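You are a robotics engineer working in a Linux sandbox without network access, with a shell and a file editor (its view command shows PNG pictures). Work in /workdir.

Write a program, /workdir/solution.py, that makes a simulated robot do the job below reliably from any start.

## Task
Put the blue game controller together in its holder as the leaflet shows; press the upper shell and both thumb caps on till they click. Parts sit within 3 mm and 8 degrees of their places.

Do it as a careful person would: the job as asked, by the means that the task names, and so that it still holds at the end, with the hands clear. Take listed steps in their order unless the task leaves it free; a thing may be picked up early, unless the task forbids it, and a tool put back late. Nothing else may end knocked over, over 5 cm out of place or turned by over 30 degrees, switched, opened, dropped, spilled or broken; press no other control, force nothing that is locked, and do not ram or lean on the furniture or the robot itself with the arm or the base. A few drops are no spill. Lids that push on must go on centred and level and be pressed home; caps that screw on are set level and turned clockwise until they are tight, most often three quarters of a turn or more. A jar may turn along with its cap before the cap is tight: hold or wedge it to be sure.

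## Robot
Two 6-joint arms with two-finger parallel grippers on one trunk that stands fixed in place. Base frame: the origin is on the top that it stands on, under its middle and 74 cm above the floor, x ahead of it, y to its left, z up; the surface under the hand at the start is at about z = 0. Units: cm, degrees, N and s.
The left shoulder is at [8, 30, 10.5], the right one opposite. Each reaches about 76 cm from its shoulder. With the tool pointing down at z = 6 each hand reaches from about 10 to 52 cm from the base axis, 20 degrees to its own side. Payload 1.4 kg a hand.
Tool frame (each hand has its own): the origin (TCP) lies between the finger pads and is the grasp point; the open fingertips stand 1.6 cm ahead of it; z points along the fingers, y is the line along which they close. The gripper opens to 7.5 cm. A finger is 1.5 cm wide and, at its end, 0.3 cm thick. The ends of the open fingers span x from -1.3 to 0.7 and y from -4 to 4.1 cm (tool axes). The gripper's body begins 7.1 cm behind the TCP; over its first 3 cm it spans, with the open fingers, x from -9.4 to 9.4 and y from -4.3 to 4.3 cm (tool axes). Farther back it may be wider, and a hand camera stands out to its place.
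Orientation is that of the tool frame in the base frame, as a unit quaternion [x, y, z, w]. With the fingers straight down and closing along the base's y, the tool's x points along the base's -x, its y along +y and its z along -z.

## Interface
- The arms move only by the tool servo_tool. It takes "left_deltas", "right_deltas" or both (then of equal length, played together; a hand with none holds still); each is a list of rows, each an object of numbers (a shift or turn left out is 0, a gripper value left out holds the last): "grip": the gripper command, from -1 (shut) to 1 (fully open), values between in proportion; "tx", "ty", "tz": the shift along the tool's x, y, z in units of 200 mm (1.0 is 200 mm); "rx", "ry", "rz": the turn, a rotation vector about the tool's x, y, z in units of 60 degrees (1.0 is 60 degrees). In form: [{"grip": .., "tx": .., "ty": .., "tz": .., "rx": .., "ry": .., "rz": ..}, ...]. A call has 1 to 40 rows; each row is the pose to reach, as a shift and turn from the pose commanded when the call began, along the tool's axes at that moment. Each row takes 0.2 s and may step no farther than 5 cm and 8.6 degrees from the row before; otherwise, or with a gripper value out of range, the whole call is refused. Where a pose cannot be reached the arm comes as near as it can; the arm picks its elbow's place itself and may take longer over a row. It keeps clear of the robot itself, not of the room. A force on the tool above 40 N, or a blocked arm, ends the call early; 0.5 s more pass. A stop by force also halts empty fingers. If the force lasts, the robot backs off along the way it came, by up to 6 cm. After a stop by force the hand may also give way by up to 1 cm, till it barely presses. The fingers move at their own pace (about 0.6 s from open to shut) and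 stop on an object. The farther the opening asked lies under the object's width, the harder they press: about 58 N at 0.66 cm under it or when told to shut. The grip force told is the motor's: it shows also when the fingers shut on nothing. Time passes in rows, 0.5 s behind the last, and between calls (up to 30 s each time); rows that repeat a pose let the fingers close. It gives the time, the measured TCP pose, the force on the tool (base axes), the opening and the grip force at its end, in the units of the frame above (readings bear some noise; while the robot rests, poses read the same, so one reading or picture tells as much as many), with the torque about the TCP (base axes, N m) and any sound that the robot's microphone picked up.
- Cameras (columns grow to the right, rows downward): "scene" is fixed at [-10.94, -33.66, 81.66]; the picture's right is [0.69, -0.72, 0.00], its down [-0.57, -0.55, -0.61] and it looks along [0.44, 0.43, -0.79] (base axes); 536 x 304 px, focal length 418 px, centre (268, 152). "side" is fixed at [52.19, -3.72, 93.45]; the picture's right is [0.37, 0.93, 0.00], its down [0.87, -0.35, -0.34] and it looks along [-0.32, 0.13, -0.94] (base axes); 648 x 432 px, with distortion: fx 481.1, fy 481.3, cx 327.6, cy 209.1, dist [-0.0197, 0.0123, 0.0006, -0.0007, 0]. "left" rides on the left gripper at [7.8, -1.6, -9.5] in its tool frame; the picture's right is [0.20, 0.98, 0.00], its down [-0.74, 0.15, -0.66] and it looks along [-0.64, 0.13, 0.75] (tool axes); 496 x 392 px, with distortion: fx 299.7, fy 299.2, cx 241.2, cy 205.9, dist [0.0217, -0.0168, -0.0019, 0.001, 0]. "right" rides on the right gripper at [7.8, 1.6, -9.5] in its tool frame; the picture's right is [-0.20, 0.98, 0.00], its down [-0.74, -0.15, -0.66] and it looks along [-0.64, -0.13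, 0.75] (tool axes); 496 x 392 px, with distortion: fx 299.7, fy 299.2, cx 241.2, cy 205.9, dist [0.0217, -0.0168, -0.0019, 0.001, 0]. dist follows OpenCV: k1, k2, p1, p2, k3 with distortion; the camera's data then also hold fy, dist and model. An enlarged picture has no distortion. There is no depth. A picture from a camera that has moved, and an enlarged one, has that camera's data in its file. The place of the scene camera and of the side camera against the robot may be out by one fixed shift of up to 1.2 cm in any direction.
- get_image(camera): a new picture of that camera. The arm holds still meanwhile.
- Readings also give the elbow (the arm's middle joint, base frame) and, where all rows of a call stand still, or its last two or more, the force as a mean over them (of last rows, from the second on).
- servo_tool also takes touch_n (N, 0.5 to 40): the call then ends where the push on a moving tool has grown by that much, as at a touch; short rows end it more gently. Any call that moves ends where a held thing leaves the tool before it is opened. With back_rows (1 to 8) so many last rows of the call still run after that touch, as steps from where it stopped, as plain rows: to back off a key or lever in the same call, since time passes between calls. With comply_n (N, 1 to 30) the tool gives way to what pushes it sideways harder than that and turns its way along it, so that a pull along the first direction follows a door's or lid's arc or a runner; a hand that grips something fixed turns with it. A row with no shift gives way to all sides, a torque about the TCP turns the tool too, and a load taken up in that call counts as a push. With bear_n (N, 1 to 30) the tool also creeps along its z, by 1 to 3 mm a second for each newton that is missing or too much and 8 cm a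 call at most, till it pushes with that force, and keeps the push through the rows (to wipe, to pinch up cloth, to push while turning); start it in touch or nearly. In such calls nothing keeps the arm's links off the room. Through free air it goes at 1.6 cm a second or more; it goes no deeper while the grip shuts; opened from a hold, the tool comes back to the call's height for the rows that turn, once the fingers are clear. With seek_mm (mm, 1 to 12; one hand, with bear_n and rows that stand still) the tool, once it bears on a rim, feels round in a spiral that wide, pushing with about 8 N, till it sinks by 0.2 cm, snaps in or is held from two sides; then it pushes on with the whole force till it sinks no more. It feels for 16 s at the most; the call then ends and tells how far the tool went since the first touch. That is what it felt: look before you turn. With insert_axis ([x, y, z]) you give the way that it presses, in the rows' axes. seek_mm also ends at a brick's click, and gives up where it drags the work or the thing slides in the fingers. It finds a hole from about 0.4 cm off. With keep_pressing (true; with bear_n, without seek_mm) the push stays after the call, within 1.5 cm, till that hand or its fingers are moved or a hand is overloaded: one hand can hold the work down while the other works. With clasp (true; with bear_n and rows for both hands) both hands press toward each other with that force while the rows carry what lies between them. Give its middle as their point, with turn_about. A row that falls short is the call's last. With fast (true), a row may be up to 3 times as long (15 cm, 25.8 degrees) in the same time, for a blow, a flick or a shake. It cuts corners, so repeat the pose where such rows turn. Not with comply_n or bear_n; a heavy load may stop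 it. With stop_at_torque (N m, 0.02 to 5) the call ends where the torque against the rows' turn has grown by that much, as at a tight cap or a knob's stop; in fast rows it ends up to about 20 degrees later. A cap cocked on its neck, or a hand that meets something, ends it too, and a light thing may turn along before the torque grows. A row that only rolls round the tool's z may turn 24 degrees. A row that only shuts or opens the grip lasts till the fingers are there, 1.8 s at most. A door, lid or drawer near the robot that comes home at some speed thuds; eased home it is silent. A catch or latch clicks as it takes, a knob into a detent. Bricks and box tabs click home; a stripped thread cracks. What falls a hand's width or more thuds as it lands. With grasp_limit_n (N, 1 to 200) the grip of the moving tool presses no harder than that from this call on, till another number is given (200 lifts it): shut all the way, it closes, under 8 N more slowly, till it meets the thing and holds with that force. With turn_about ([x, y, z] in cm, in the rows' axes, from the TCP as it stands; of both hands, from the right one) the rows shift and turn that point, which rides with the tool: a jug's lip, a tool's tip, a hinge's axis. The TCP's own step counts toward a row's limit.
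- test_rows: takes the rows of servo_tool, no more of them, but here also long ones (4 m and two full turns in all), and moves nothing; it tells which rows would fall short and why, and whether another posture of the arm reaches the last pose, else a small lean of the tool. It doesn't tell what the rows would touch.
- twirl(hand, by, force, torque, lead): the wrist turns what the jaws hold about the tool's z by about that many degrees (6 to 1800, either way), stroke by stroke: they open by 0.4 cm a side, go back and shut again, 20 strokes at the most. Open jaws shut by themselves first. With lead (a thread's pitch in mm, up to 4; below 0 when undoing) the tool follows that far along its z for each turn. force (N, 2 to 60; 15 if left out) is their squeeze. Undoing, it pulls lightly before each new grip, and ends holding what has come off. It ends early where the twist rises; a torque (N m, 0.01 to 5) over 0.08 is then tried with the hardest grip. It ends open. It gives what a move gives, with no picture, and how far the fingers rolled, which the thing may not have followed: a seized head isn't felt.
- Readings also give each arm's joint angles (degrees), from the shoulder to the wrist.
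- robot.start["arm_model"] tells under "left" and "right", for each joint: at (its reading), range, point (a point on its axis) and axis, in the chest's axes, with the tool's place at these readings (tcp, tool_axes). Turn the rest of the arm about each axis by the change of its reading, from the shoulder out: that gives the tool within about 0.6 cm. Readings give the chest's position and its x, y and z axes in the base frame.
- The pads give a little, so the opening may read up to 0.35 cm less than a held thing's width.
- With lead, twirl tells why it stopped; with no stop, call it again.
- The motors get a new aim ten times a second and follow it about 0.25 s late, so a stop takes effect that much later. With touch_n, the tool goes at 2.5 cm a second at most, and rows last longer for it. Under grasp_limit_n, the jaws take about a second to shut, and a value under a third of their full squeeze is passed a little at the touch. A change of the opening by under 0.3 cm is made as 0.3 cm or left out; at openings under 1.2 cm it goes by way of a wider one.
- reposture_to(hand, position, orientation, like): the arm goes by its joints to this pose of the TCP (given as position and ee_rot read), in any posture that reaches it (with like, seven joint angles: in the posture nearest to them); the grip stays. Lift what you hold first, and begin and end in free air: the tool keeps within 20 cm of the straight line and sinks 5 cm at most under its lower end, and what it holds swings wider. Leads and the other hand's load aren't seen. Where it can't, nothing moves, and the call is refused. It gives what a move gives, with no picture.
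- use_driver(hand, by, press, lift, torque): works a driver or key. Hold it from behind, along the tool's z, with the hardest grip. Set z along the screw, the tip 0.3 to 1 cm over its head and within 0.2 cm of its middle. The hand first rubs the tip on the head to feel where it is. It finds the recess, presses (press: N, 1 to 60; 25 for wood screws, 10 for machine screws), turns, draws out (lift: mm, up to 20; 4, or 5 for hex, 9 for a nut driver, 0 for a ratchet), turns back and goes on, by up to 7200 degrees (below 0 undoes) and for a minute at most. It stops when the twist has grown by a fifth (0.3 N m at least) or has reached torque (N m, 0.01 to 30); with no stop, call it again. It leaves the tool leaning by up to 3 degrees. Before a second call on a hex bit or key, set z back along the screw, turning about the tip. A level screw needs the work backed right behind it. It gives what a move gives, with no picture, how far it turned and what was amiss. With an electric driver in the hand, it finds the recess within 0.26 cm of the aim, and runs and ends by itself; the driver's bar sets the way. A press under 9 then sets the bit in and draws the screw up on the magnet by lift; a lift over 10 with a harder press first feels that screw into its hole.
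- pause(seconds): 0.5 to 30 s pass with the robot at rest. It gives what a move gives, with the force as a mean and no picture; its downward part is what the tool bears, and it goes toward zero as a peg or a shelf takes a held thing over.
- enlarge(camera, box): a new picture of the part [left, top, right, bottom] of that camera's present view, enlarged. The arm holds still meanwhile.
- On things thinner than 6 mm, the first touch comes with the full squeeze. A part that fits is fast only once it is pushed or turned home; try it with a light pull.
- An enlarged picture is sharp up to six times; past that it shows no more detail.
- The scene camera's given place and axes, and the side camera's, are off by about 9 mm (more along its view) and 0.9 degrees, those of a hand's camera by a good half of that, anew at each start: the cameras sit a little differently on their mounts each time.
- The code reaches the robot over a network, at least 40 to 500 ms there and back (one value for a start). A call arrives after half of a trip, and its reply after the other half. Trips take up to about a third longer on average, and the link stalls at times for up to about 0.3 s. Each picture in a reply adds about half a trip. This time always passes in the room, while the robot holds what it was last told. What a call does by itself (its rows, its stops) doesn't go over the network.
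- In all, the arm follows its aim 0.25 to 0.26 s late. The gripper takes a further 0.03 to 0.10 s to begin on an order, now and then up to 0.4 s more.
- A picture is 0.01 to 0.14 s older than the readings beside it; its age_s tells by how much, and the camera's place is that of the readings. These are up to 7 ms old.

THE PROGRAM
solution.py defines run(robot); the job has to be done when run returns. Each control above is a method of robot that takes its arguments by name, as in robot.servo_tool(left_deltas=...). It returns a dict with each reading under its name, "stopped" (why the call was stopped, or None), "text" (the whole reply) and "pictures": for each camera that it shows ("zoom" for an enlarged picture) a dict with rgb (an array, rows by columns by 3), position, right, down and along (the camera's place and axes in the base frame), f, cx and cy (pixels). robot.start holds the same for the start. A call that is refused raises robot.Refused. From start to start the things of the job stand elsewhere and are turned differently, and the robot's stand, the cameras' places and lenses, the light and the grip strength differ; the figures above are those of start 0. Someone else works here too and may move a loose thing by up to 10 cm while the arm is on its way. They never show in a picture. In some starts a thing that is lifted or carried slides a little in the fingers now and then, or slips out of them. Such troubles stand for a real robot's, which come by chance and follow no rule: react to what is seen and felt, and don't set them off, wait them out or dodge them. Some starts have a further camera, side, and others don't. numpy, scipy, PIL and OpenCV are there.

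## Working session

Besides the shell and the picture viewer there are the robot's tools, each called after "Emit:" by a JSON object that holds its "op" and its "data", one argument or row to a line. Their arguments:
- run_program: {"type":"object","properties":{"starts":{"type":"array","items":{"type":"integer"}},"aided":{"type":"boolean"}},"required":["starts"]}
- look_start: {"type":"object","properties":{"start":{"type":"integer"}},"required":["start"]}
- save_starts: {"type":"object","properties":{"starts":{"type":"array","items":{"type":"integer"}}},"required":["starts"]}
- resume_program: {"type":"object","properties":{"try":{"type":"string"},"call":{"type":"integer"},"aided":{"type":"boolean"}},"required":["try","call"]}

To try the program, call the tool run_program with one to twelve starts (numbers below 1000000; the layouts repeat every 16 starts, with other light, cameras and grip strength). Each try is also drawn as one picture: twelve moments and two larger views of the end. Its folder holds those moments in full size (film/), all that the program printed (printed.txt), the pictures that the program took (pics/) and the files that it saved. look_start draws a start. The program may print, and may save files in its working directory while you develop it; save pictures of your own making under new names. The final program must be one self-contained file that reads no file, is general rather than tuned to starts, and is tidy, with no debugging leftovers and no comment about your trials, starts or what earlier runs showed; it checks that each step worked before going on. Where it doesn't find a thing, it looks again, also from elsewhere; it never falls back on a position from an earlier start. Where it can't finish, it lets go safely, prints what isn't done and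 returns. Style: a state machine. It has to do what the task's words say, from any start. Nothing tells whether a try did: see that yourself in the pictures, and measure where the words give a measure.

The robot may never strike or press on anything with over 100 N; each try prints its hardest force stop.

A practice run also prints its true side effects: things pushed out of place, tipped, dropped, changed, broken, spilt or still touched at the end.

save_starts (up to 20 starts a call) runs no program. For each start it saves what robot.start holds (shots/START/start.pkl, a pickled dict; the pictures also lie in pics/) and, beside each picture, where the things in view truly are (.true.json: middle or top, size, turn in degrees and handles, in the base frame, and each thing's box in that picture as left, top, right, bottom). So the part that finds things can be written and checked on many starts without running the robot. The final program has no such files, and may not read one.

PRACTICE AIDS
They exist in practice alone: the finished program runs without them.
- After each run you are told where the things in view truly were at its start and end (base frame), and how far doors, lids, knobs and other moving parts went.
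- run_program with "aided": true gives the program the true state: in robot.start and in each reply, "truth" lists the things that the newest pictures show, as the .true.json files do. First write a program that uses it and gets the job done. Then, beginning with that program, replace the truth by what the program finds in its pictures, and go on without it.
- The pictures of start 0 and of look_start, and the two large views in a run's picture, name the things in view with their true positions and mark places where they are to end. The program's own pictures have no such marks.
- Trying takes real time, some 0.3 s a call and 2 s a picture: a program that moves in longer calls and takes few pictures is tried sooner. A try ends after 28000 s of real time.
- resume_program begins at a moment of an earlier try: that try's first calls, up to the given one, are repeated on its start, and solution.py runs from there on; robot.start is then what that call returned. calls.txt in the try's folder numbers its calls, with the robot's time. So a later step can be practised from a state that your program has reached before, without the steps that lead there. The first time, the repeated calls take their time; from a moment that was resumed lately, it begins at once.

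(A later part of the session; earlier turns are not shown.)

View /tmp/m0.png

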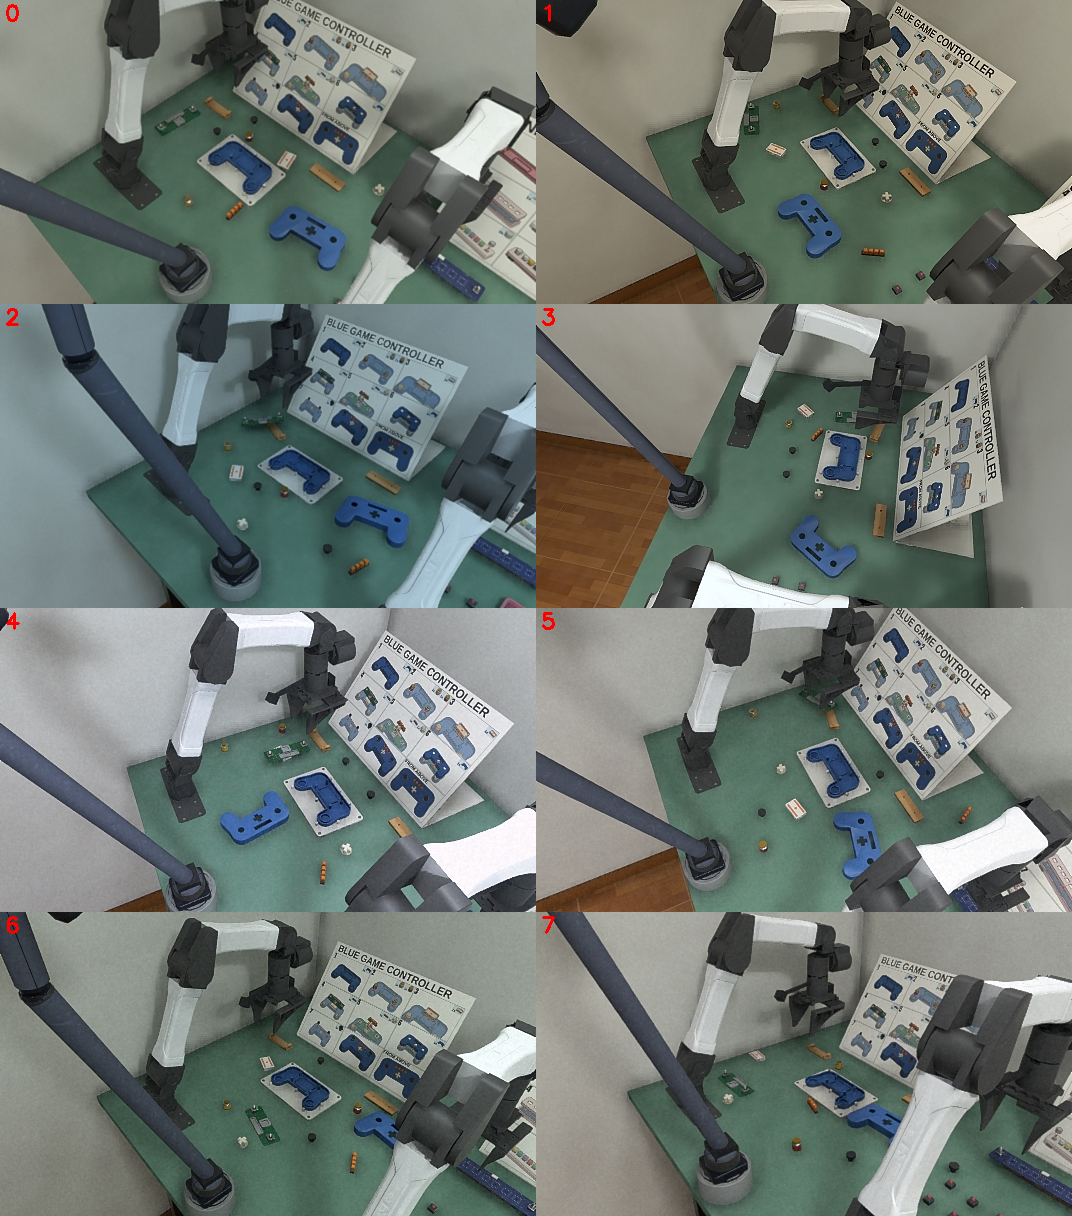

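View /tmp/m1.png

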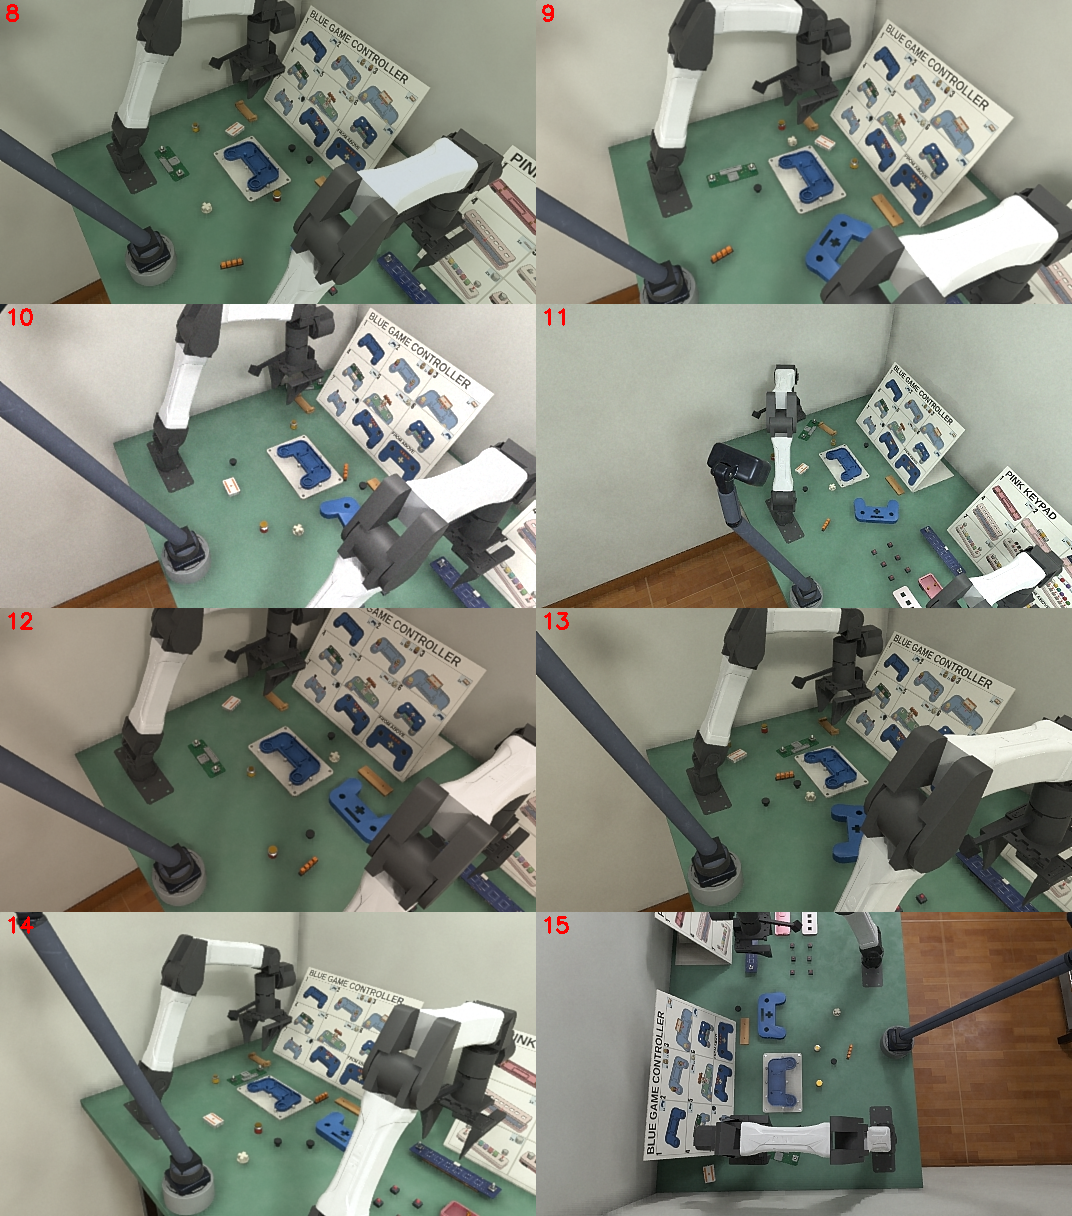

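```bash
cd /workdir; cat > tools_truth.py <<'E'
import json,glob,collections
T=collections.defaultdict(list)
for s in range(16):
    seen=set()
    for f in glob.glob(f'shots/{s}/pics/*.true.json'):
        for t in json.load(open(f))['things']:
            key=(t['name'],tuple(t['centre']))
            if key in seen: continue
            seen.add(key)
            T[t['name']].append((s,t['centre'],t['yaw'],t['size'],t['tilt']))
for n,l in T.items():
    print(n, l[0][3], len(l))
    if n in('key switch',) or 'key cap' in n: continue
    print('   ','; '.join(f"{s}:({c[0]},{c[1]},{c[2]}) {y:.0f}"+(f" t{t}" if t else '') for s,c,y,z,t in l))
E
python3 tools_truth.py
cat > solution.py <<'E'
import numpy as np, cv2
def run(robot):
    print([m for m in dir(robot) if not m.startswith('_')])
    for cam,box in [('scene',[250,0,420,170]),('scene',[255,0,345,60]),('scene',[320,30,410,110]),('scene',[235,50,325,120]),('scene',[290,90,390,170]),('scene',[190,130,290,215]),('side',[305,175,420,275]),('side',[195,215,295,300])]:
        r=robot.enlarge(camera=cam,box=box)
        print(r['text'])
        print({k:(v if k!='rgb' else v.shape) for k,v in r['pictures']['zoom'].items()})
E
```

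```text
red rumble motor [2.0, 2.0, 2.3] 16
    0:(34.8,17.3,1.2) -2; 1:(28.3,14.8,1.2) -44; 2:(23.5,9.4,1.2) -37; 3:(44.0,24.4,1.2) -179; 4:(39.0,39.5,1.2) 83; 5:(12.6,-0.5,1.2) 64; 6:(42.4,-2.8,1.2) 23; 7:(16.6,0.3,1.2) 105; 8:(31.7,0.2,1.2) 5; 9:(38.8,36.4,1.2) 155; 10:(18.4,-0.4,1.2) 168; 11:(13.5,57.3,1.2) -106; 12:(18.1,-6.0,1.2) -178; 13:(28.4,47.9,1.2) 146; 14:(23.6,7.5,1.2) 67; 15:(25.1,12.7,1.2) 132
yellow rumble motor [2.0, 2.0, 2.3] 16
    0:(11.7,13.7,1.2) -55; 1:(32.1,48.1,1.2) 52; 2:(25.0,32.5,1.2) -89; 3:(19.0,31.0,1.2) -131; 4:(21.1,39.5,1.2) -130; 5:(25.0,39.2,1.2) -55; 6:(18.1,19.4,1.2) 71; 7:(45.6,20.8,1.2) 177; 8:(26.0,32.3,1.2) -80; 9:(49.4,15.3,1.2) -8; 10:(41.9,26.0,1.2) 65; 11:(38.7,54.0,1.2) 92; 12:(26.5,13.9,1.2) 137; 13:(16.1,45.5,1.2) 161; 14:(28.5,33.9,1.2) -85; 15:(25.4,1.3,1.2) -96
battery pack [4.8, 3.0, 1.1] 16
    0:(35.9,5.2,0.6) -165; 1:(23.5,31.6,0.6) -59; 2:(19.9,22.9,0.6) -139; 3:(22.8,37.6,0.6) 142; 4:(34.8,30.7,0.6) -79; 5:(23.4,5.5,0.6) 101; 6:(36.7,25.6,0.6) 65; 7:(30.4,39.7,0.6) -94; 8:(34.9,25.9,0.6) 16; 9:(46.4,25.4,0.6) 115; 10:(16.9,14.2,0.6) -94; 11:(21.2,47.1,0.6) -157; 12:(35.7,36.7,0.6) -159; 13:(16.8,38.8,0.6) -160; 14:(17.2,17.7,0.6) -85; 15:(58.7,39.5,0.6) 100
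controller board [12.4, 4.4, 2.1] 16
    0:(26.3,35.8,1.1) -5; 1:(23.1,46.5,1.1) 66; 2:(39.6,34.1,2.3) -41 t17; 3:(38.4,38.6,1.1) -171; 4:(36.0,30.3,2.2) 178; 5:(44.3,36.4,2.0) 112 t9; 6:(21.2,9.1,1.1) 73; 7:(18.3,30.5,1.1) -88; 8:(15.0,24.5,1.1) 93; 9:(20.9,25.8,1.1) -4; 10:(54.5,40.7,1.1) 159; 11:(33.4,65.6,1.1) -143; 12:(20.3,24.5,1.1) -92; 13:(33.9,35.9,1.1) -171; 14:(37.7,30.8,1.1) -180; 15:(37.7,33.9,1.1) 164
cross key [2.5, 2.5, 1.7] 16
    0:(44.2,-16.1,0.9) -142; 1:(39.4,4.2,0.9) -119; 2:(9.8,9.2,0.9) -68; 3:(32.4,9.0,0.9) -158; 4:(34.5,-3.1,0.9) -56; 5:(24.7,17.8,0.9) 168; 6:(13.9,7.4,0.9) 14; 7:(13.1,24.4,0.9) -93; 8:(16.0,6.4,0.9) -84; 9:(38.9,29.6,0.9) -44; 10:(25.1,-4.7,0.9) 128; 11:(27.4,34.0,0.9) 126; 12:(45.9,5.8,0.9) 115; 13:(27.1,14.1,0.9) 20; 14:(14.5,1.6,0.9) -145; 15:(18.6,-11.1,0.9) -39
orange key row [5.0, 0.9, 1.7] 16
    0:(17.3,4.2,0.9) 3; 1:(27.8,-6.2,0.9) 145; 2:(19.5,-15.7,0.9) 168; 3:(28.2,29.0,0.9) 64; 4:(27.1,-5.9,0.9) -124; 5:(59.8,-13.0,0.9) -153; 6:(29.2,-12.9,0.9) 34; 7:(28.1,10.0,0.9) -105; 8:(13.9,-9.3,0.9) 161; 9:(11.5,5.1,0.9) 11; 10:(44.7,4.5,0.9) -128; 11:(17.7,20.7,0.9) 35; 12:(22.2,-12.5,0.9) 6; 13:(24.8,24.4,0.9) 169; 14:(45.6,7.5,0.9) 1; 15:(15.0,2.5,0.9) -106
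upper controller shell [15.9, 9.1, 1.9] 16
    0:(23.8,-11.8,1.0) -80; 1:(19.5,6.9,1.0) -86; 2:(31.6,-10.4,1.0) -72; 3:(36.0,-5.1,1.0) 149; 4:(19.7,13.4,1.0) -172; 5:(32.6,-8.7,1.0) -107; 6:(40.5,-13.9,1.0) -94; 7:(35.4,-6.4,1.0) -86; 8:(33.2,-17.4,1.0) -5; 9:(34.2,-4.0,1.0) 31; 10:(35.8,-9.6,1.0) -99; 11:(36.4,18.0,1.0) 150; 12:(40.4,-9.4,1.0) 88; 13:(30.1,-0.5,1.0) -117; 14:(38.6,-7.8,1.0) 89; 15:(40.0,-10.1,1.0) -90
thumb cap [2.0, 2.0, 1.7] 32
    0:(39.9,20.4,0.9) -136; 0:(30.4,24.6,0.9) -95; 1:(45.1,13.2,0.9) -7; 1:(48.4,20.9,0.9) -16; 2:(18.0,-8.5,0.9) -147; 2:(20.3,15.4,0.9) -114; 3:(22.6,13.1,0.9) 42; 3:(22.4,21.5,0.9) -176; 4:(48.1,7.7,0.9) -91; 4:(48.7,20.3,0.9) 156; 5:(47.0,5.5,0.9) 83; 5:(15.6,7.7,0.9) 145; 6:(27.0,-2.1,0.9) 95; 6:(49.0,16.3,0.9) -34; 7:(37.1,-23.3,0.9) -83; 7:(23.3,-9.0,0.9) 172; 8:(45.5,5.5,0.9) -147; 8:(44.0,11.3,0.9) -25; 9:(46.9,-11.2,0.9) 75; 9:(24.7,18.3,0.9) -88; 10:(20.7,21.2,0.9) 47; 10:(45.7,-1.4,0.9) 115; 11:(49.8,46.8,0.9) 6; 11:(17.9,37.5,0.9) -47; 12:(27.0,-7.3,0.9) -56; 12:(49.7,11.4,0.9) -116; 13:(16.7,17.0,0.9) -53; 13:(26.2,19.6,0.9) -64; 14:(29.3,-4.7,0.9) 112; 14:(23.9,0.6,0.9) -120; 15:(20.3,5.7,0.9) -108; 15:(51.2,-12.6,0.9) 27
small board rest [8.6, 2.6, 1.4] 16
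    0:(36.5,31.0,0.7) -90; 1:(46.5,41.0,0.7) -90; 2:(39.8,28.8,0.7) -109; 3:(45.5,34.5,0.7) -101; 4:(46.5,31.0,0.7) -90; 5:(44.7,28.6,0.7) -102; 6:(46.5,31.0,0.7) -90; 7:(46.5,31.0,0.7) -90; 8:(41.5,31.0,0.7) -90; 9:(46.5,36.0,0.7) -90; 10:(49.5,33.1,0.7) -89; 11:(40.3,62.3,0.7) -72; 12:(46.5,31.0,0.7) -90; 13:(46.5,41.0,0.7) -90; 14:(46.5,36.0,0.7) -90; 15:(46.5,31.0,0.7) -90
keypad board [19.2, 4.0, 2.0] 16
    0:(37.0,-35.0,2.4) -90; 1:(47.0,-25.0,2.4) -90; 2:(42.0,-35.0,2.4) -90; 3:(47.0,-25.0,2.4) -90; 4:(47.0,-35.0,2.4) -90; 5:(47.0,-35.0,2.4) -90; 6:(47.0,-35.0,2.4) -90; 7:(47.0,-35.0,2.4) -90; 8:(42.0,-35.0,2.4) -90; 9:(47.0,-30.0,2.4) -90; 10:(47.0,-35.0,2.4) -90; 11:(47.0,-5.0,2.4) -90; 12:(47.0,-35.0,2.4) -90; 13:(47.0,-25.0,2.4) -90; 14:(47.0,-30.0,2.4) -90; 15:(47.0,-35.0,2.4) -90
key switch [1.6, 1.6, 1.5] 55
leaflet [42.0, 19.3, 26.5] 2
    0:(53.6,12.0,13.3) -90; 11:(63.6,-20.0,13.3) -90
lower controller shell [15.9, 9.1, 2.1] 7
    0:(26.8,12.0,1.7) -90; 1:(36.8,22.0,1.7) -90; 3:(36.8,22.0,1.7) -90; 9:(36.8,17.0,1.7) -90; 11:(36.8,42.0,1.7) -90; 13:(36.8,22.0,1.7) -90; 14:(36.8,17.0,1.7) -90
keypad case [20.8, 5.7, 2.0] 4
    1:(36.2,-40.0,1.0) -90; 3:(36.2,-40.0,1.0) -90; 11:(36.2,-20.0,1.0) -90; 13:(36.2,-40.0,1.0) -90
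long board rest [13.0, 2.4, 1.4] 10
    2:(42.0,-35.0,0.7) -90; 3:(47.0,-25.0,0.7) -90; 4:(47.0,-35.0,0.7) -90; 5:(47.0,-35.0,0.7) -90; 6:(47.0,-35.0,0.7) -90; 7:(47.0,-35.0,0.7) -90; 10:(47.0,-35.0,0.7) -90; 13:(47.0,-25.0,0.7) -90; 14:(47.0,-30.0,0.7) -90; 15:(47.0,-35.0,0.7) -90
keypad battery [5.6, 1.8, 1.1] 1
    11:(46.5,-43.5,0.5) -90
keypad cover [20.8, 5.2, 1.1] 1
    11:(27.0,-20.0,0.6) -90
```

Emit:
{"op": "run_program", "data": {
  "starts": [0],
  "aided": true
}}

```text
start 0: the program ran to its end; ended at 1 s after 8 calls; force stops 0; side effects: none; picture: runs/002_start0/film.png
truly, at the start (base frame, cm): red rumble motor middle [34.8, 17.3, 1.2], turned -2.0 degrees; yellow rumble motor middle [11.7, 13.7, 1.2], turned -55.0 degrees; battery pack middle [35.9, 5.2, 0.6], turned -165.0 degrees; controller board middle [26.3, 35.8, 1.1], turned -5.0 degrees; cross key middle [44.2, -16.1, 0.9], turned -142.0 degrees; orange key row middle [17.3, 4.2, 0.9], turned 3.0 degrees; upper controller shell middle [23.8, -11.8, 1.0], turned -80.0 degrees; thumb cap middle [39.9, 20.4, 0.9], turned -136.0 degrees; thumb cap middle [30.4, 24.6, 0.9], turned -95.0 degrees; small board rest middle [36.5, 31.0, 0.7], turned -90.0 degrees; keypad board middle [37.0, -35.0, 2.4], turned -90.0 degrees; key switch middle [22.8, -30.5, 0.8], turned -90.0 degrees; key switch middle [23.2, -25.5, 0.8], turned -90.0 degrees; key switch middle [23.2, -35.5, 0.8], turned -90.0 degrees; leaflet middle [53.6, 12.0, 13.3], turned -90.0 degrees; lower controller shell middle [26.8, 12.0, 1.7], turned -90.0 degrees
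truly, at the end (base frame, cm): red rumble motor middle [34.8, 17.3, 1.2], turned -2.0 degrees; yellow rumble motor middle [11.7, 13.7, 1.2], turned -55.0 degrees; battery pack middle [35.9, 5.2, 0.6], turned -165.0 degrees; controller board middle [26.3, 35.8, 1.1], turned -5.0 degrees; cross key middle [44.2, -16.1, 0.9], turned -142.0 degrees; orange key row middle [17.3, 4.2, 0.9], turned 3.0 degrees; upper controller shell middle [23.8, -11.8, 1.0], turned -80.0 degrees; thumb cap middle [39.9, 20.4, 0.9], turned -136.0 degrees; thumb cap middle [30.4, 24.6, 0.9], turned -95.0 degrees; small board rest middle [36.5, 31.0, 0.7], turned -90.0 degrees; keypad board middle [37.0, -35.0, 2.4], turned -90.0 degrees; key switch middle [22.8, -30.5, 0.8], turned -90.0 degrees; key switch middle [23.2, -25.5, 0.8], turned -90.0 degrees; key switch middle [23.2, -35.5, 0.8], turned -90.0 degrees; leaflet middle [53.6, 12.0, 13.3], turned -90.0 degrees; lower controller shell middle [26.8, 12.0, 1.7], turned -90.0 degrees
['Refused', 'start']
1.79 times; it has an f, cx and cy of its own
{'position': array([-10.94, -33.66,  81.66]), 'right': array([ 0.6946, -0.7194,  0.    ]), 'down': array([-0.5674, -0.5478, -0.6148]), 'along': array([ 0.4423,  0.427 , -0.7887]), 'f': 746.8, 'cx': 148.2, 'cy': 271.8, 'age_s': 0.043, 'rgb': (304, 536, 3)}
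5.07 times; it has an f, cx and cy of its own
{'position': array([-10.94, -33.66,  81.66]), 'right': array([ 0.6946, -0.7194,  0.    ]), 'down': array([-0.5674, -0.5478, -0.6148]), 'along': array([ 0.4423,  0.427 , -0.7887]), 'f': 2115.9, 'cx': 105.9, 'cy': 770.1, 'age_s': 0.043, 'rgb': (304, 536, 3)}
3.80 times; it has an f, cx and cy of its own
{'position': array([-10.94, -33.66,  81.66]), 'right': array([ 0.6946, -0.7194,  0.    ]), 'down': array([-0.5674, -0.5478, -0.6148]), 'along': array([ 0.4423,  0.427 , -0.7887]), 'f': 1586.9, 'cx': -100.6, 'cy': 463.6, 'age_s': 0.032, 'rgb': (304, 536, 3)}
4.34 times; it has an f, cx and cy of its own
{'position': array([-10.94, -33.66,  81.66]), 'right': array([ 0.6946, -0.7194,  0.    ]), 'down': array([-0.5674, -0.5478, -0.6148]), 'along': array([ 0.4423,  0.427 , -0.7887]), 'f': 1813.6, 'cx': 215.9, 'cy': 443.0, 'age_s': 0.032, 'rgb': (304, 536, 3)}
3.80 times; it has an f, cx and cy of its own
{'position': array([-10.94, -33.66,  81.66]), 'right': array([ 0.6946, -0.7194,  0.    ]), 'down': array([-0.5674, -0.5478, -0.6148]), 'along': array([ 0.4423,  0.427 , -0.7887]), 'f': 1586.9, 'cx': -5.6, 'cy': 235.6, 'age_s': 0.032, 'rgb': (304, 536, 3)}
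3.58 times; it has an f, cx and cy of its own
{'position': array([-10.94, -33.66,  81.66]), 'right': array([ 0.6946, -0.7194,  0.    ]), 'down': array([-0.5674, -0.5478, -0.6148]), 'along': array([ 0.4423,  0.427 , -0.7887]), 'f': 1493.6, 'cx': 368.1, 'cy': 78.7, 'age_s': 0.031, 'rgb': (304, 536, 3)}
4.36 times; it has an f, cx and cy of its own
{'position': array([52.19, -3.72, 93.45]), 'right': array([0.3741, 0.9274, 0.    ]), 'down': array([ 0.871 , -0.3513, -0.3433]), 'along': array([-0.3184,  0.1284, -0.9392]), 'f': 2097.8, 'cx': 171.4, 'cy': 148.6, 'age_s': 0.052, 'rgb': (436, 648, 3)}
5.13 times; it has an f, cx and cy of its own
{'position': array([52.19, -3.72, 93.45]), 'right': array([0.3741, 0.9274, 0.    ]), 'down': array([ 0.871 , -0.3513, -0.3433]), 'along': array([-0.3184,  0.1284, -0.9392]), 'f': 2467.2, 'cx': 747.9, 'cy': -30.3, 'age_s': 0.051, 'rgb': (436, 648, 3)}
```

```bash
cd /workdir; ls -R runs | head -60; cat runs/002_start0/calls.txt; cat > mont.py <<'E'
import sys,cv2,numpy as np
def mont(files,out,cols=2,scale=1.0):
    ims=[cv2.imread(f) if isinstance(f,str) else f for f in files]
    ims=[cv2.resize(i,None,fx=scale,fy=scale,interpolation=cv2.INTER_CUBIC if scale>1 else cv2.INTER_AREA) for i in ims]
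    h=max(i.shape[0] for i in ims); w=max(i.shape[1] for i in ims)
    rows=(len(ims)+cols-1)//cols
    M=np.zeros((rows*h,cols*w,3),np.uint8)
    for k,i in enumerate(ims):
        i=i.copy()
        if isinstance(files[k],str): cv2.putText(i,files[k].split('/')[-1][:-4],(3,14),0,0.45,(0,0,255),1)
        M[k//cols*h:k//cols*h+i.shape[0],k%cols*w:k%cols*w+i.shape[1]]=i
    cv2.imwrite(out,M)
if __name__=='__main__':
    mont(sys.argv[4:],sys.argv[1],int(sys.argv[2]),float(sys.argv[3]))
E
python3 mont.py /tmp/m.png 2 1.4 $(ls runs/002_start0/pics/*zoom*.png)
```

```text
runs:
002_start0

runs/002_start0:
calls.txt
film
film.png
pics
printed.txt
solution.py

runs/002_start0/film:
00_0s.png
01_0s.png
02_0s.png
03_0s.png
04_0s.png
05_0s.png
06_1s.png
07_1s.png
08_1s.png
09_1s.png
10_1s.png
11_1s.png

runs/002_start0/pics:
000_left.json
000_left.png
000_right.json
000_right.png
000_scene.json
000_scene.png
000_side.json
000_side.png
001_zoom.json
001_zoom.png
002_zoom.json
002_zoom.png
003_zoom.json
003_zoom.png
004_zoom.json
004_zoom.png
005_zoom.json
005_zoom.png
006_zoom.json
006_zoom.png
007_zoom.json
007_zoom.png
008_zoom.json
008_zoom.png
1 0.1 s enlarge
2 0.2 s enlarge
3 0.2 s enlarge
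4 0.3 s enlarge
5 0.5 s enlarge
6 0.6 s enlarge
7 0.7 s enlarge
8 0.8 s enlarge
```

View /tmp/m.png

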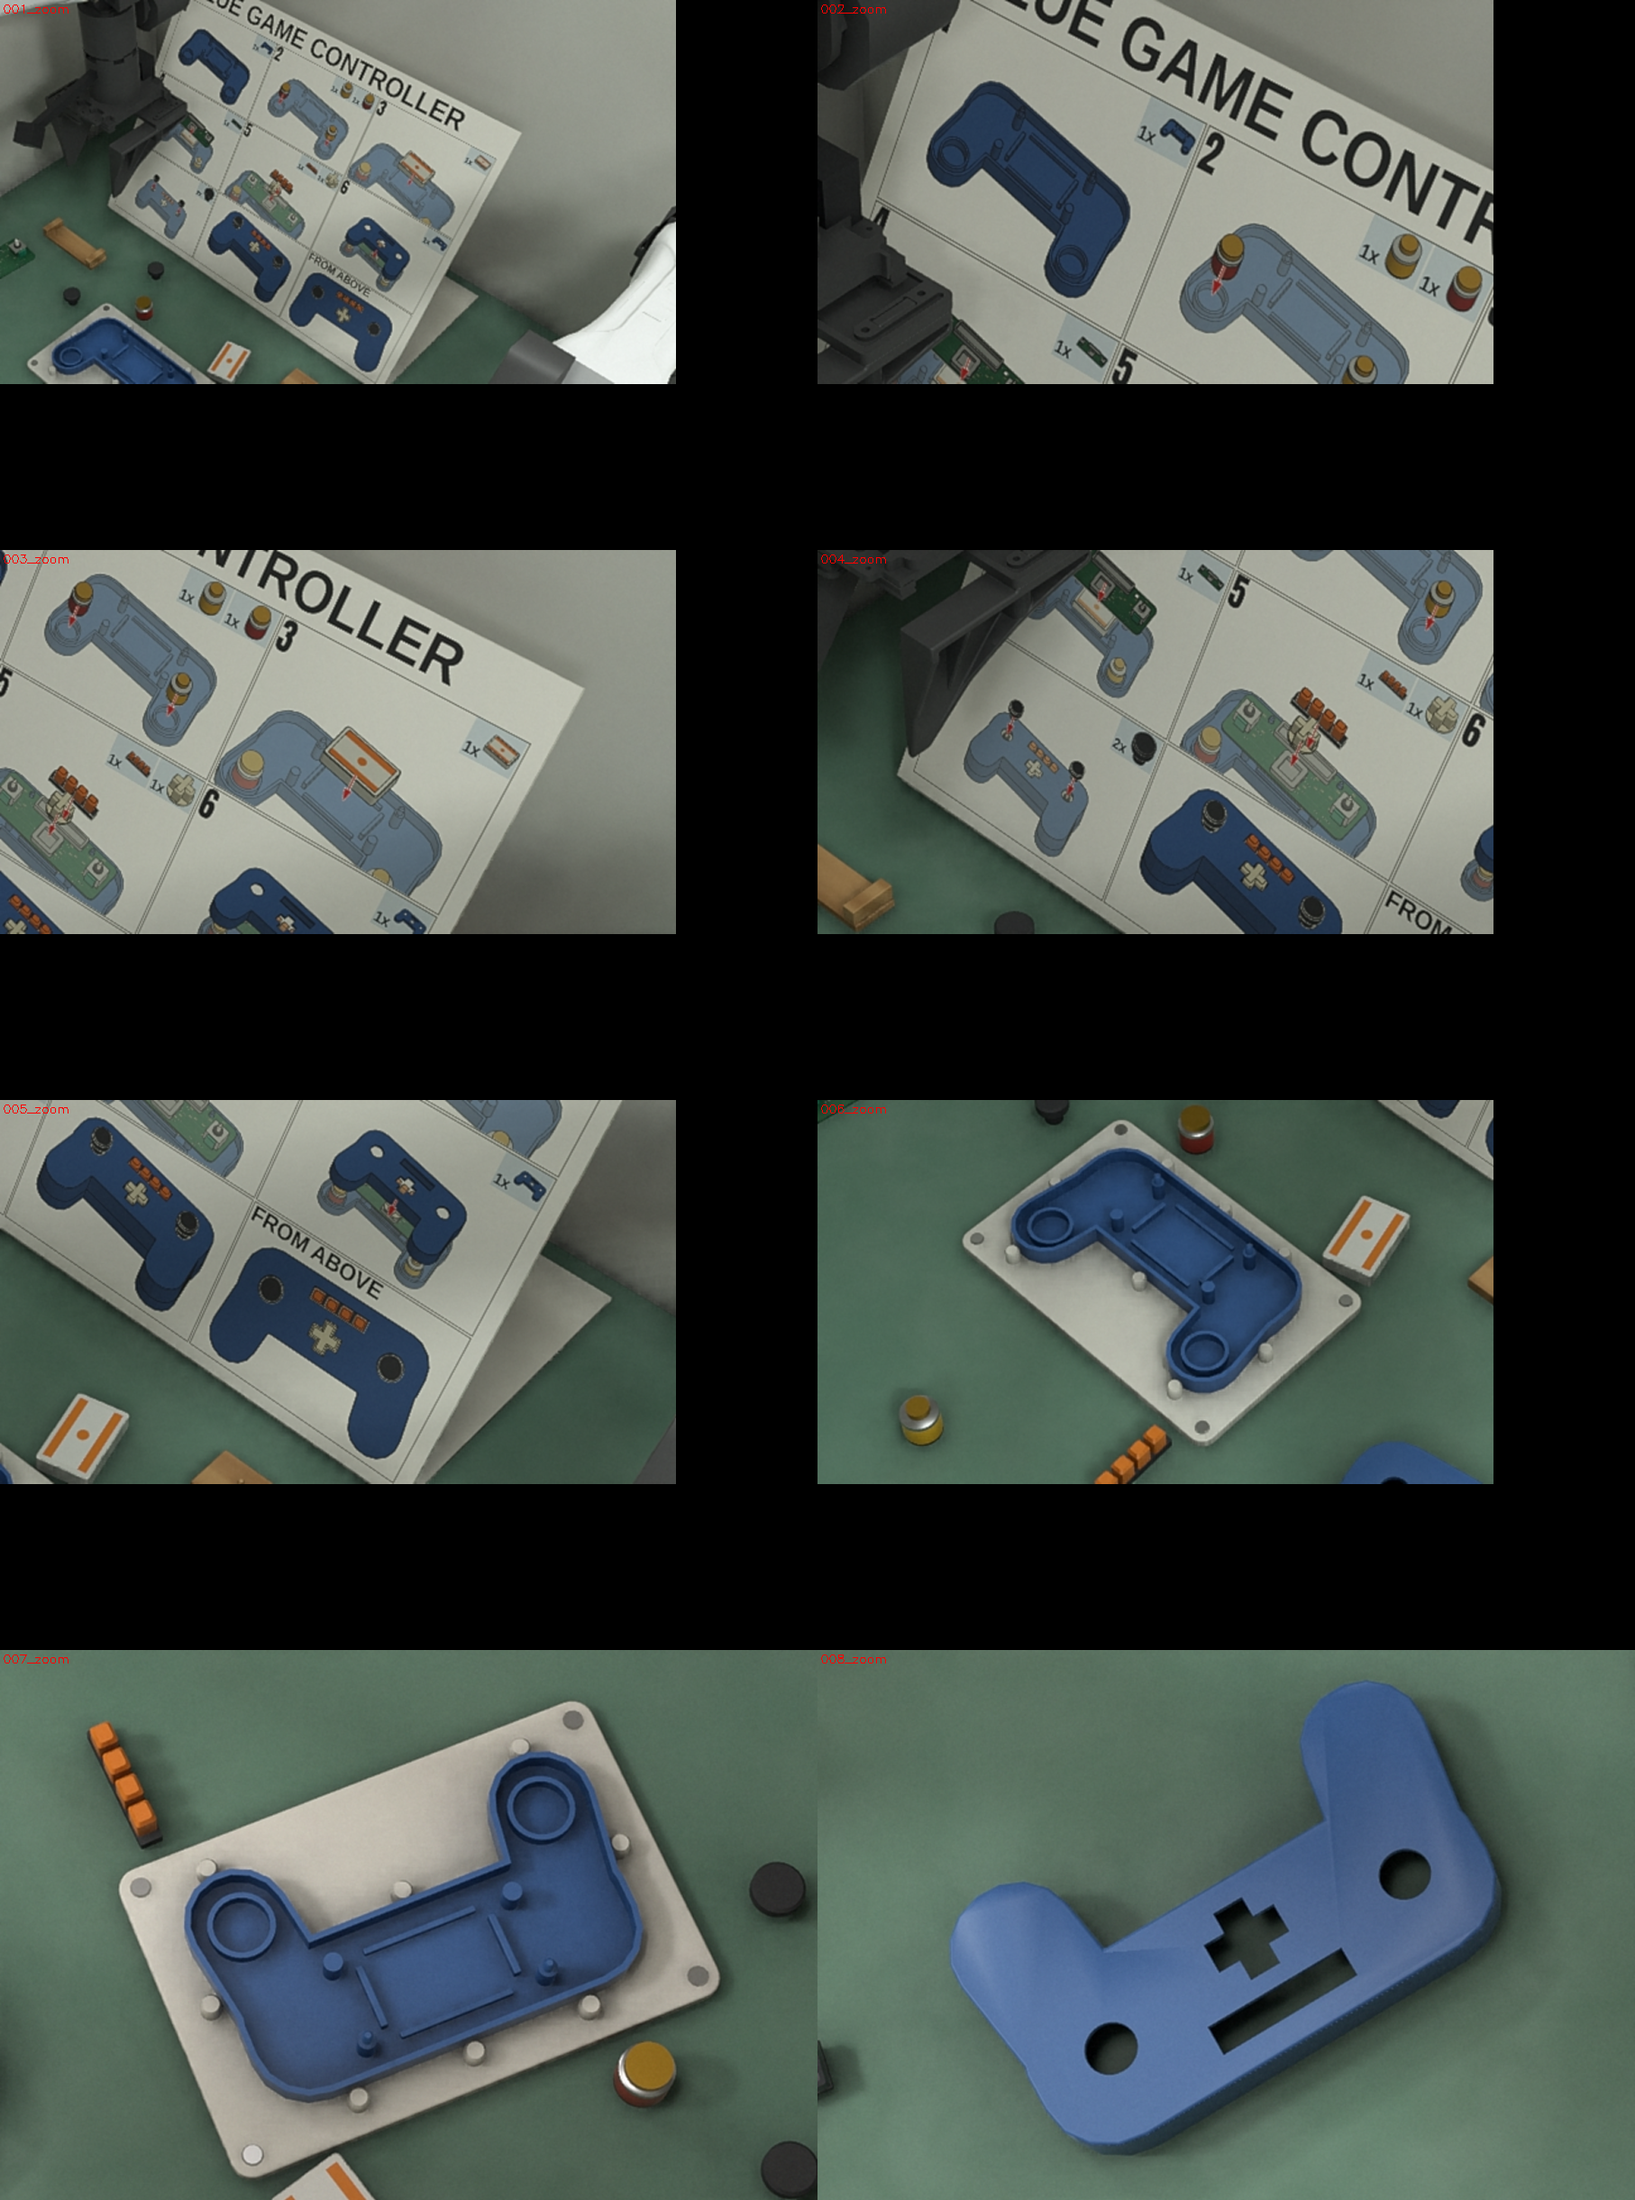

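```bash
cd /workdir; mkdir -p dev; cat > dev/base0.py <<'E'
import numpy as np, cv2, pickle, time
from scipy.spatial.transform import Rotation as Rot
def down(yaw, tilt=0.0):
    R=Rot.from_euler('z',yaw,degrees=True).as_matrix()@np.diag([-1.,1,-1])
    return R@Rot.from_euler('y',tilt,degrees=True).as_matrix()
class Arm:
    def __init__(s,robot,side):
        s.robot=robot; s.side=side; s.r=robot.start; s.log=[]
    @property
    def p(s): return np.array(s.r[s.side+'_position'],float)
    @property
    def R(s): return Rot.from_quat(s.r[s.side+'_ee_rot']).as_matrix()
    def rows(s,dp,dR,n=None,grip=None,hold=0):
        t=s.R.T@dp; w=s.R.T@dR
        if n is None: n=max(1,int(np.ceil(max(np.linalg.norm(t)/3,np.degrees(np.linalg.norm(w))/7))))
        rows=[]
        for k in list(range(1,n+1))+[n]*hold:
            a=k/n
            row=dict(zip(('tx','ty','tz','rx','ry','rz'),map(float,np.r_[a*t/20,a*np.degrees(w)/60])))
            if grip is not None: row['grip']=grip
            rows.append(row)
        return rows
    def delta(s,dp,dR=np.zeros(3),n=None,grip=None,hold=0,**kw):
        s.r=s.robot.servo_tool(**{s.side+'_deltas':s.rows(np.array(dp,float),np.array(dR,float),n,grip,hold)},**kw)
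        return s.r
    def goto(s,p,R,it=2,grip=None):
        for i in range(it):
            s.delta(np.array(p)-s.p,Rot.from_matrix(R@s.R.T).as_rotvec(),grip=grip)
            print('goto err',np.round(s.p-p,2),np.round(np.degrees(Rot.from_matrix(s.R@R.T).as_rotvec()),2),s.r['stopped'],s.r[s.side+'_ft_force'],s.r['clock'])
E
cat dev/base0.py > solution.py; cat >> solution.py <<'E'
def run(robot):
    a=Arm(robot,'left')
    t=time.time()
    r=a.delta([0,0,5])
    print(time.time()-t, r['text'], r.keys(), r['pictures'].keys())
    print(r.get('truth'))
    t=time.time()
    r=robot.get_image(camera='left'); print(time.time()-t, r['text'], r.keys())
    print({k:(v if k!='rgb' else v.shape) for k,v in r['pictures']['left'].items()})
    print(r.get('truth'))
    a.goto([28,12,14],down(0),4)
    t=time.time()
    r=robot.get_image(camera='left');print(time.time()-t)
    r=robot.enlarge(camera='left',box=[100,50,400,300]);print(time.time()-t,r['text'])
    print({k:(v if k!='rgb' else v.shape) for k,v in r['pictures']['zoom'].items()})
    r=robot.test_rows(left_deltas=[dict(tx=-2.0)]); print(r)
    r=robot.pause(seconds=0.5); print(r)
    for ax in range(3):
        for sg in (1,-1):
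            for k in range(8):
                d=np.zeros(3); d[ax]=0.1*sg
                p0=a.p
                a.delta(d)
                print(ax,sg,np.round(a.p-p0,2),a.r['left_joint angles'],a.r['left_ft_force'])
    print(time.time()-t)
E
```

```text
(no output)
```

Emit:
{"op": "run_program", "data": {
  "starts": [0],
  "aided": true
}}

```text
start 0: the program ran to its end; ended at 44 s after 58 calls; force stops 0; side effects: none; picture: runs/003_start0/film.png
truly, at the start (base frame, cm): red rumble motor middle [34.8, 17.3, 1.2], turned -2.0 degrees; yellow rumble motor middle [11.7, 13.7, 1.2], turned -55.0 degrees; battery pack middle [35.9, 5.2, 0.6], turned -165.0 degrees; controller board middle [26.3, 35.8, 1.1], turned -5.0 degrees; cross key middle [44.2, -16.1, 0.9], turned -142.0 degrees; orange key row middle [17.3, 4.2, 0.9], turned 3.0 degrees; upper controller shell middle [23.8, -11.8, 1.0], turned -80.0 degrees; thumb cap middle [39.9, 20.4, 0.9], turned -136.0 degrees; thumb cap middle [30.4, 24.6, 0.9], turned -95.0 degrees; small board rest middle [36.5, 31.0, 0.7], turned -90.0 degrees; keypad board middle [37.0, -35.0, 2.4], turned -90.0 degrees; key switch middle [22.8, -30.5, 0.8], turned -90.0 degrees; key switch middle [23.2, -25.5, 0.8], turned -90.0 degrees; key switch middle [23.2, -35.5, 0.8], turned -90.0 degrees; leaflet middle [53.6, 12.0, 13.3], turned -90.0 degrees; lower controller shell middle [26.8, 12.0, 1.7], turned -90.0 degrees
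truly, at the end (base frame, cm): red rumble motor middle [34.8, 17.3, 1.2], turned -2.0 degrees; yellow rumble motor middle [11.7, 13.7, 1.2], turned -55.0 degrees; battery pack middle [35.9, 5.2, 0.6], turned -165.0 degrees; controller board middle [26.3, 35.8, 1.1], turned -5.0 degrees; cross key middle [44.2, -16.1, 0.9], turned -142.0 degrees; orange key row middle [17.3, 4.2, 0.9], turned 3.0 degrees; upper controller shell middle [23.8, -11.8, 1.0], turned -80.0 degrees; thumb cap middle [39.9, 20.4, 0.9], turned -136.0 degrees; thumb cap middle [30.4, 24.6, 0.9], turned -95.0 degrees; keypad board middle [37.0, -35.0, 2.4], turned -90.0 degrees; lower controller shell middle [26.8, 12.0, 1.7], turned -90.0 degrees; key switch middle [22.8, -30.5, 0.8], turned -90.0 degrees; key switch middle [23.2, -25.5, 0.8], turned -90.0 degrees; key switch middle [23.2, -35.5, 0.8], turned -90.0 degrees; thumb cap rest middle [39.0, -5.0, 0.7], turned -90.0 degrees; leaflet middle [53.6, -50.0, 13.3], turned -90.0 degrees
1]
1 1 [-0.01  0.11  0.05] [34.1, 10.5, 0.0, 89.8, 79.8, 90.2, 34.1] [1.3, -1.1, 0.3]
1 1 [0.05 0.1  0.04] [33.9, 10.4, 0.0, 89.8, 79.8, 90.2, 33.9] [-1.2, 0.3, -0.1]
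1 1 [-0.11  0.1  -0.04] [33.9, 10.2, 0.0, 90.1, 79.8, 90.2, 33.8] [0.7, -0.4, 0.2]
1 1 [ 0.01  0.11 -0.03] [33.7, 10.2, 0.0, 90.3, 79.8, 90.2, 33.6] [2.1, -1.8, 0.7]
1 1 [ 0.    0.1  -0.13] [33.6, 10.2, 0.0, 90.6, 79.6, 90.2, 33.5] [2.3, -2.8, 1.6]
1 1 [0.04 0.15 0.02] [33.4, 10.1, 0.0, 90.7, 79.6, 90.2, 33.2] [1.3, -1.0, 0.8]
1 -1 [-0.03 -0.06  0.07] [33.5, 10.1, 0.0, 90.5, 79.8, 90.2, 33.3] [-1.2, 0.3, -0.7]
1 -1 [0.01 0.   0.  ] [33.5, 10.1, 0.0, 90.5, 79.8, 90.2, 33.3] [-0.1, 0.3, -0.4]
1 -1 [ 0.01 -0.11  0.07] [33.6, 10.1, 0.0, 90.3, 79.8, 90.2, 33.4] [-2.1, 0.9, -1.5]
1 -1 [-0.01 -0.03  0.03] [33.7, 10.1, 0.0, 90.3, 79.8, 90.2, 33.5] [0.2, 0.9, -0.3]
1 -1 [ 0.   -0.1  -0.01] [33.8, 10.2, 0.0, 90.1, 79.8, 90.2, 33.6] [-0.5, 0.6, -0.6]
1 -1 [-0.05 -0.14  0.01] [34.1, 10.2, 0.0, 90.0, 79.8, 90.2, 33.9] [2.3, -0.2, 0.9]
1 -1 [ 0.02 -0.07 -0.01] [34.1, 10.4, 0.0, 89.9, 79.8, 90.2, 34.0] [-1.1, 0.9, -1.3]
1 -1 [-0.01 -0.18  0.02] [34.4, 10.5, 0.0, 89.7, 79.8, 90.2, 34.3] [1.0, -0.5, 0.2]
2 1 [0.07 0.02 0.11] [34.3, 10.5, 0.0, 89.4, 80.0, 90.2, 34.4] [2.4, -1.9, 0.4]
2 1 [-0.12 -0.04  0.03] [34.5, 10.5, 0.0, 89.4, 80.2, 90.2, 34.4] [-0.8, 0.5, -1.2]
2 1 [ 0.04 -0.05  0.19] [34.5, 10.5, 0.0, 88.9, 80.5, 90.2, 34.5] [0.3, -0.6, -0.3]
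2 1 [0.   0.02 0.07] [34.5, 10.5, 0.0, 88.7, 80.7, 90.2, 34.4] [-0.1, 1.1, -0.3]
2 1 [0. 0. 0.] [34.5, 10.5, 0.0, 88.7, 80.7, 90.2, 34.4] [-1.7, 0.1, -0.3]
2 1 [0.07 0.01 0.24] [34.4, 10.7, 0.0, 88.1, 81.2, 90.2, 34.4] [-1.1, 1.0, -0.3]
2 1 [-0.08 -0.04  0.08] [34.5, 10.6, 0.0, 87.9, 81.4, 90.2, 34.4] [2.4, -1.1, 1.1]
2 1 [0.03 0.06 0.07] [34.4, 10.7, 0.0, 87.7, 81.6, 90.2, 34.4] [-0.6, -0.2, -0.4]
2 -1 [0. 0. 0.] [34.4, 10.7, 0.0, 87.7, 81.6, 90.2, 34.4] [-0.1, 0.2, -0.7]
2 -1 [ 0.01 -0.06 -0.1 ] [34.5, 10.6, 0.0, 87.9, 81.3, 90.2, 34.4] [0.6, -0.1, 1.5]
2 -1 [-0.02  0.02 -0.11] [34.5, 10.6, 0.0, 88.2, 81.0, 90.2, 34.4] [1.0, -0.2, 1.6]
2 -1 [ 0.06  0.02 -0.1 ] [34.4, 10.6, 0.0, 88.5, 80.8, 90.2, 34.4] [0.1, 0.0, 1.2]
2 -1 [-0.04 -0.05 -0.11] [34.5, 10.6, 0.0, 88.7, 80.6, 90.2, 34.4] [0.9, 1.2, -0.4]
2 -1 [ 0.03  0.01 -0.09] [34.5, 10.6, 0.0, 88.9, 80.4, 90.2, 34.4] [-0.2, 0.3, 0.9]
2 -1 [ 0.01 -0.01 -0.12] [34.5, 10.6, 0.0, 89.1, 80.2, 90.2, 34.4] [0.7, 0.4, -0.2]
2 -1 [ 0.01  0.04 -0.08] [34.4, 10.6, 0.0, 89.3, 80.0, 90.2, 34.4] [0.2, -0.6, 0.2]
22.2197687625885
```

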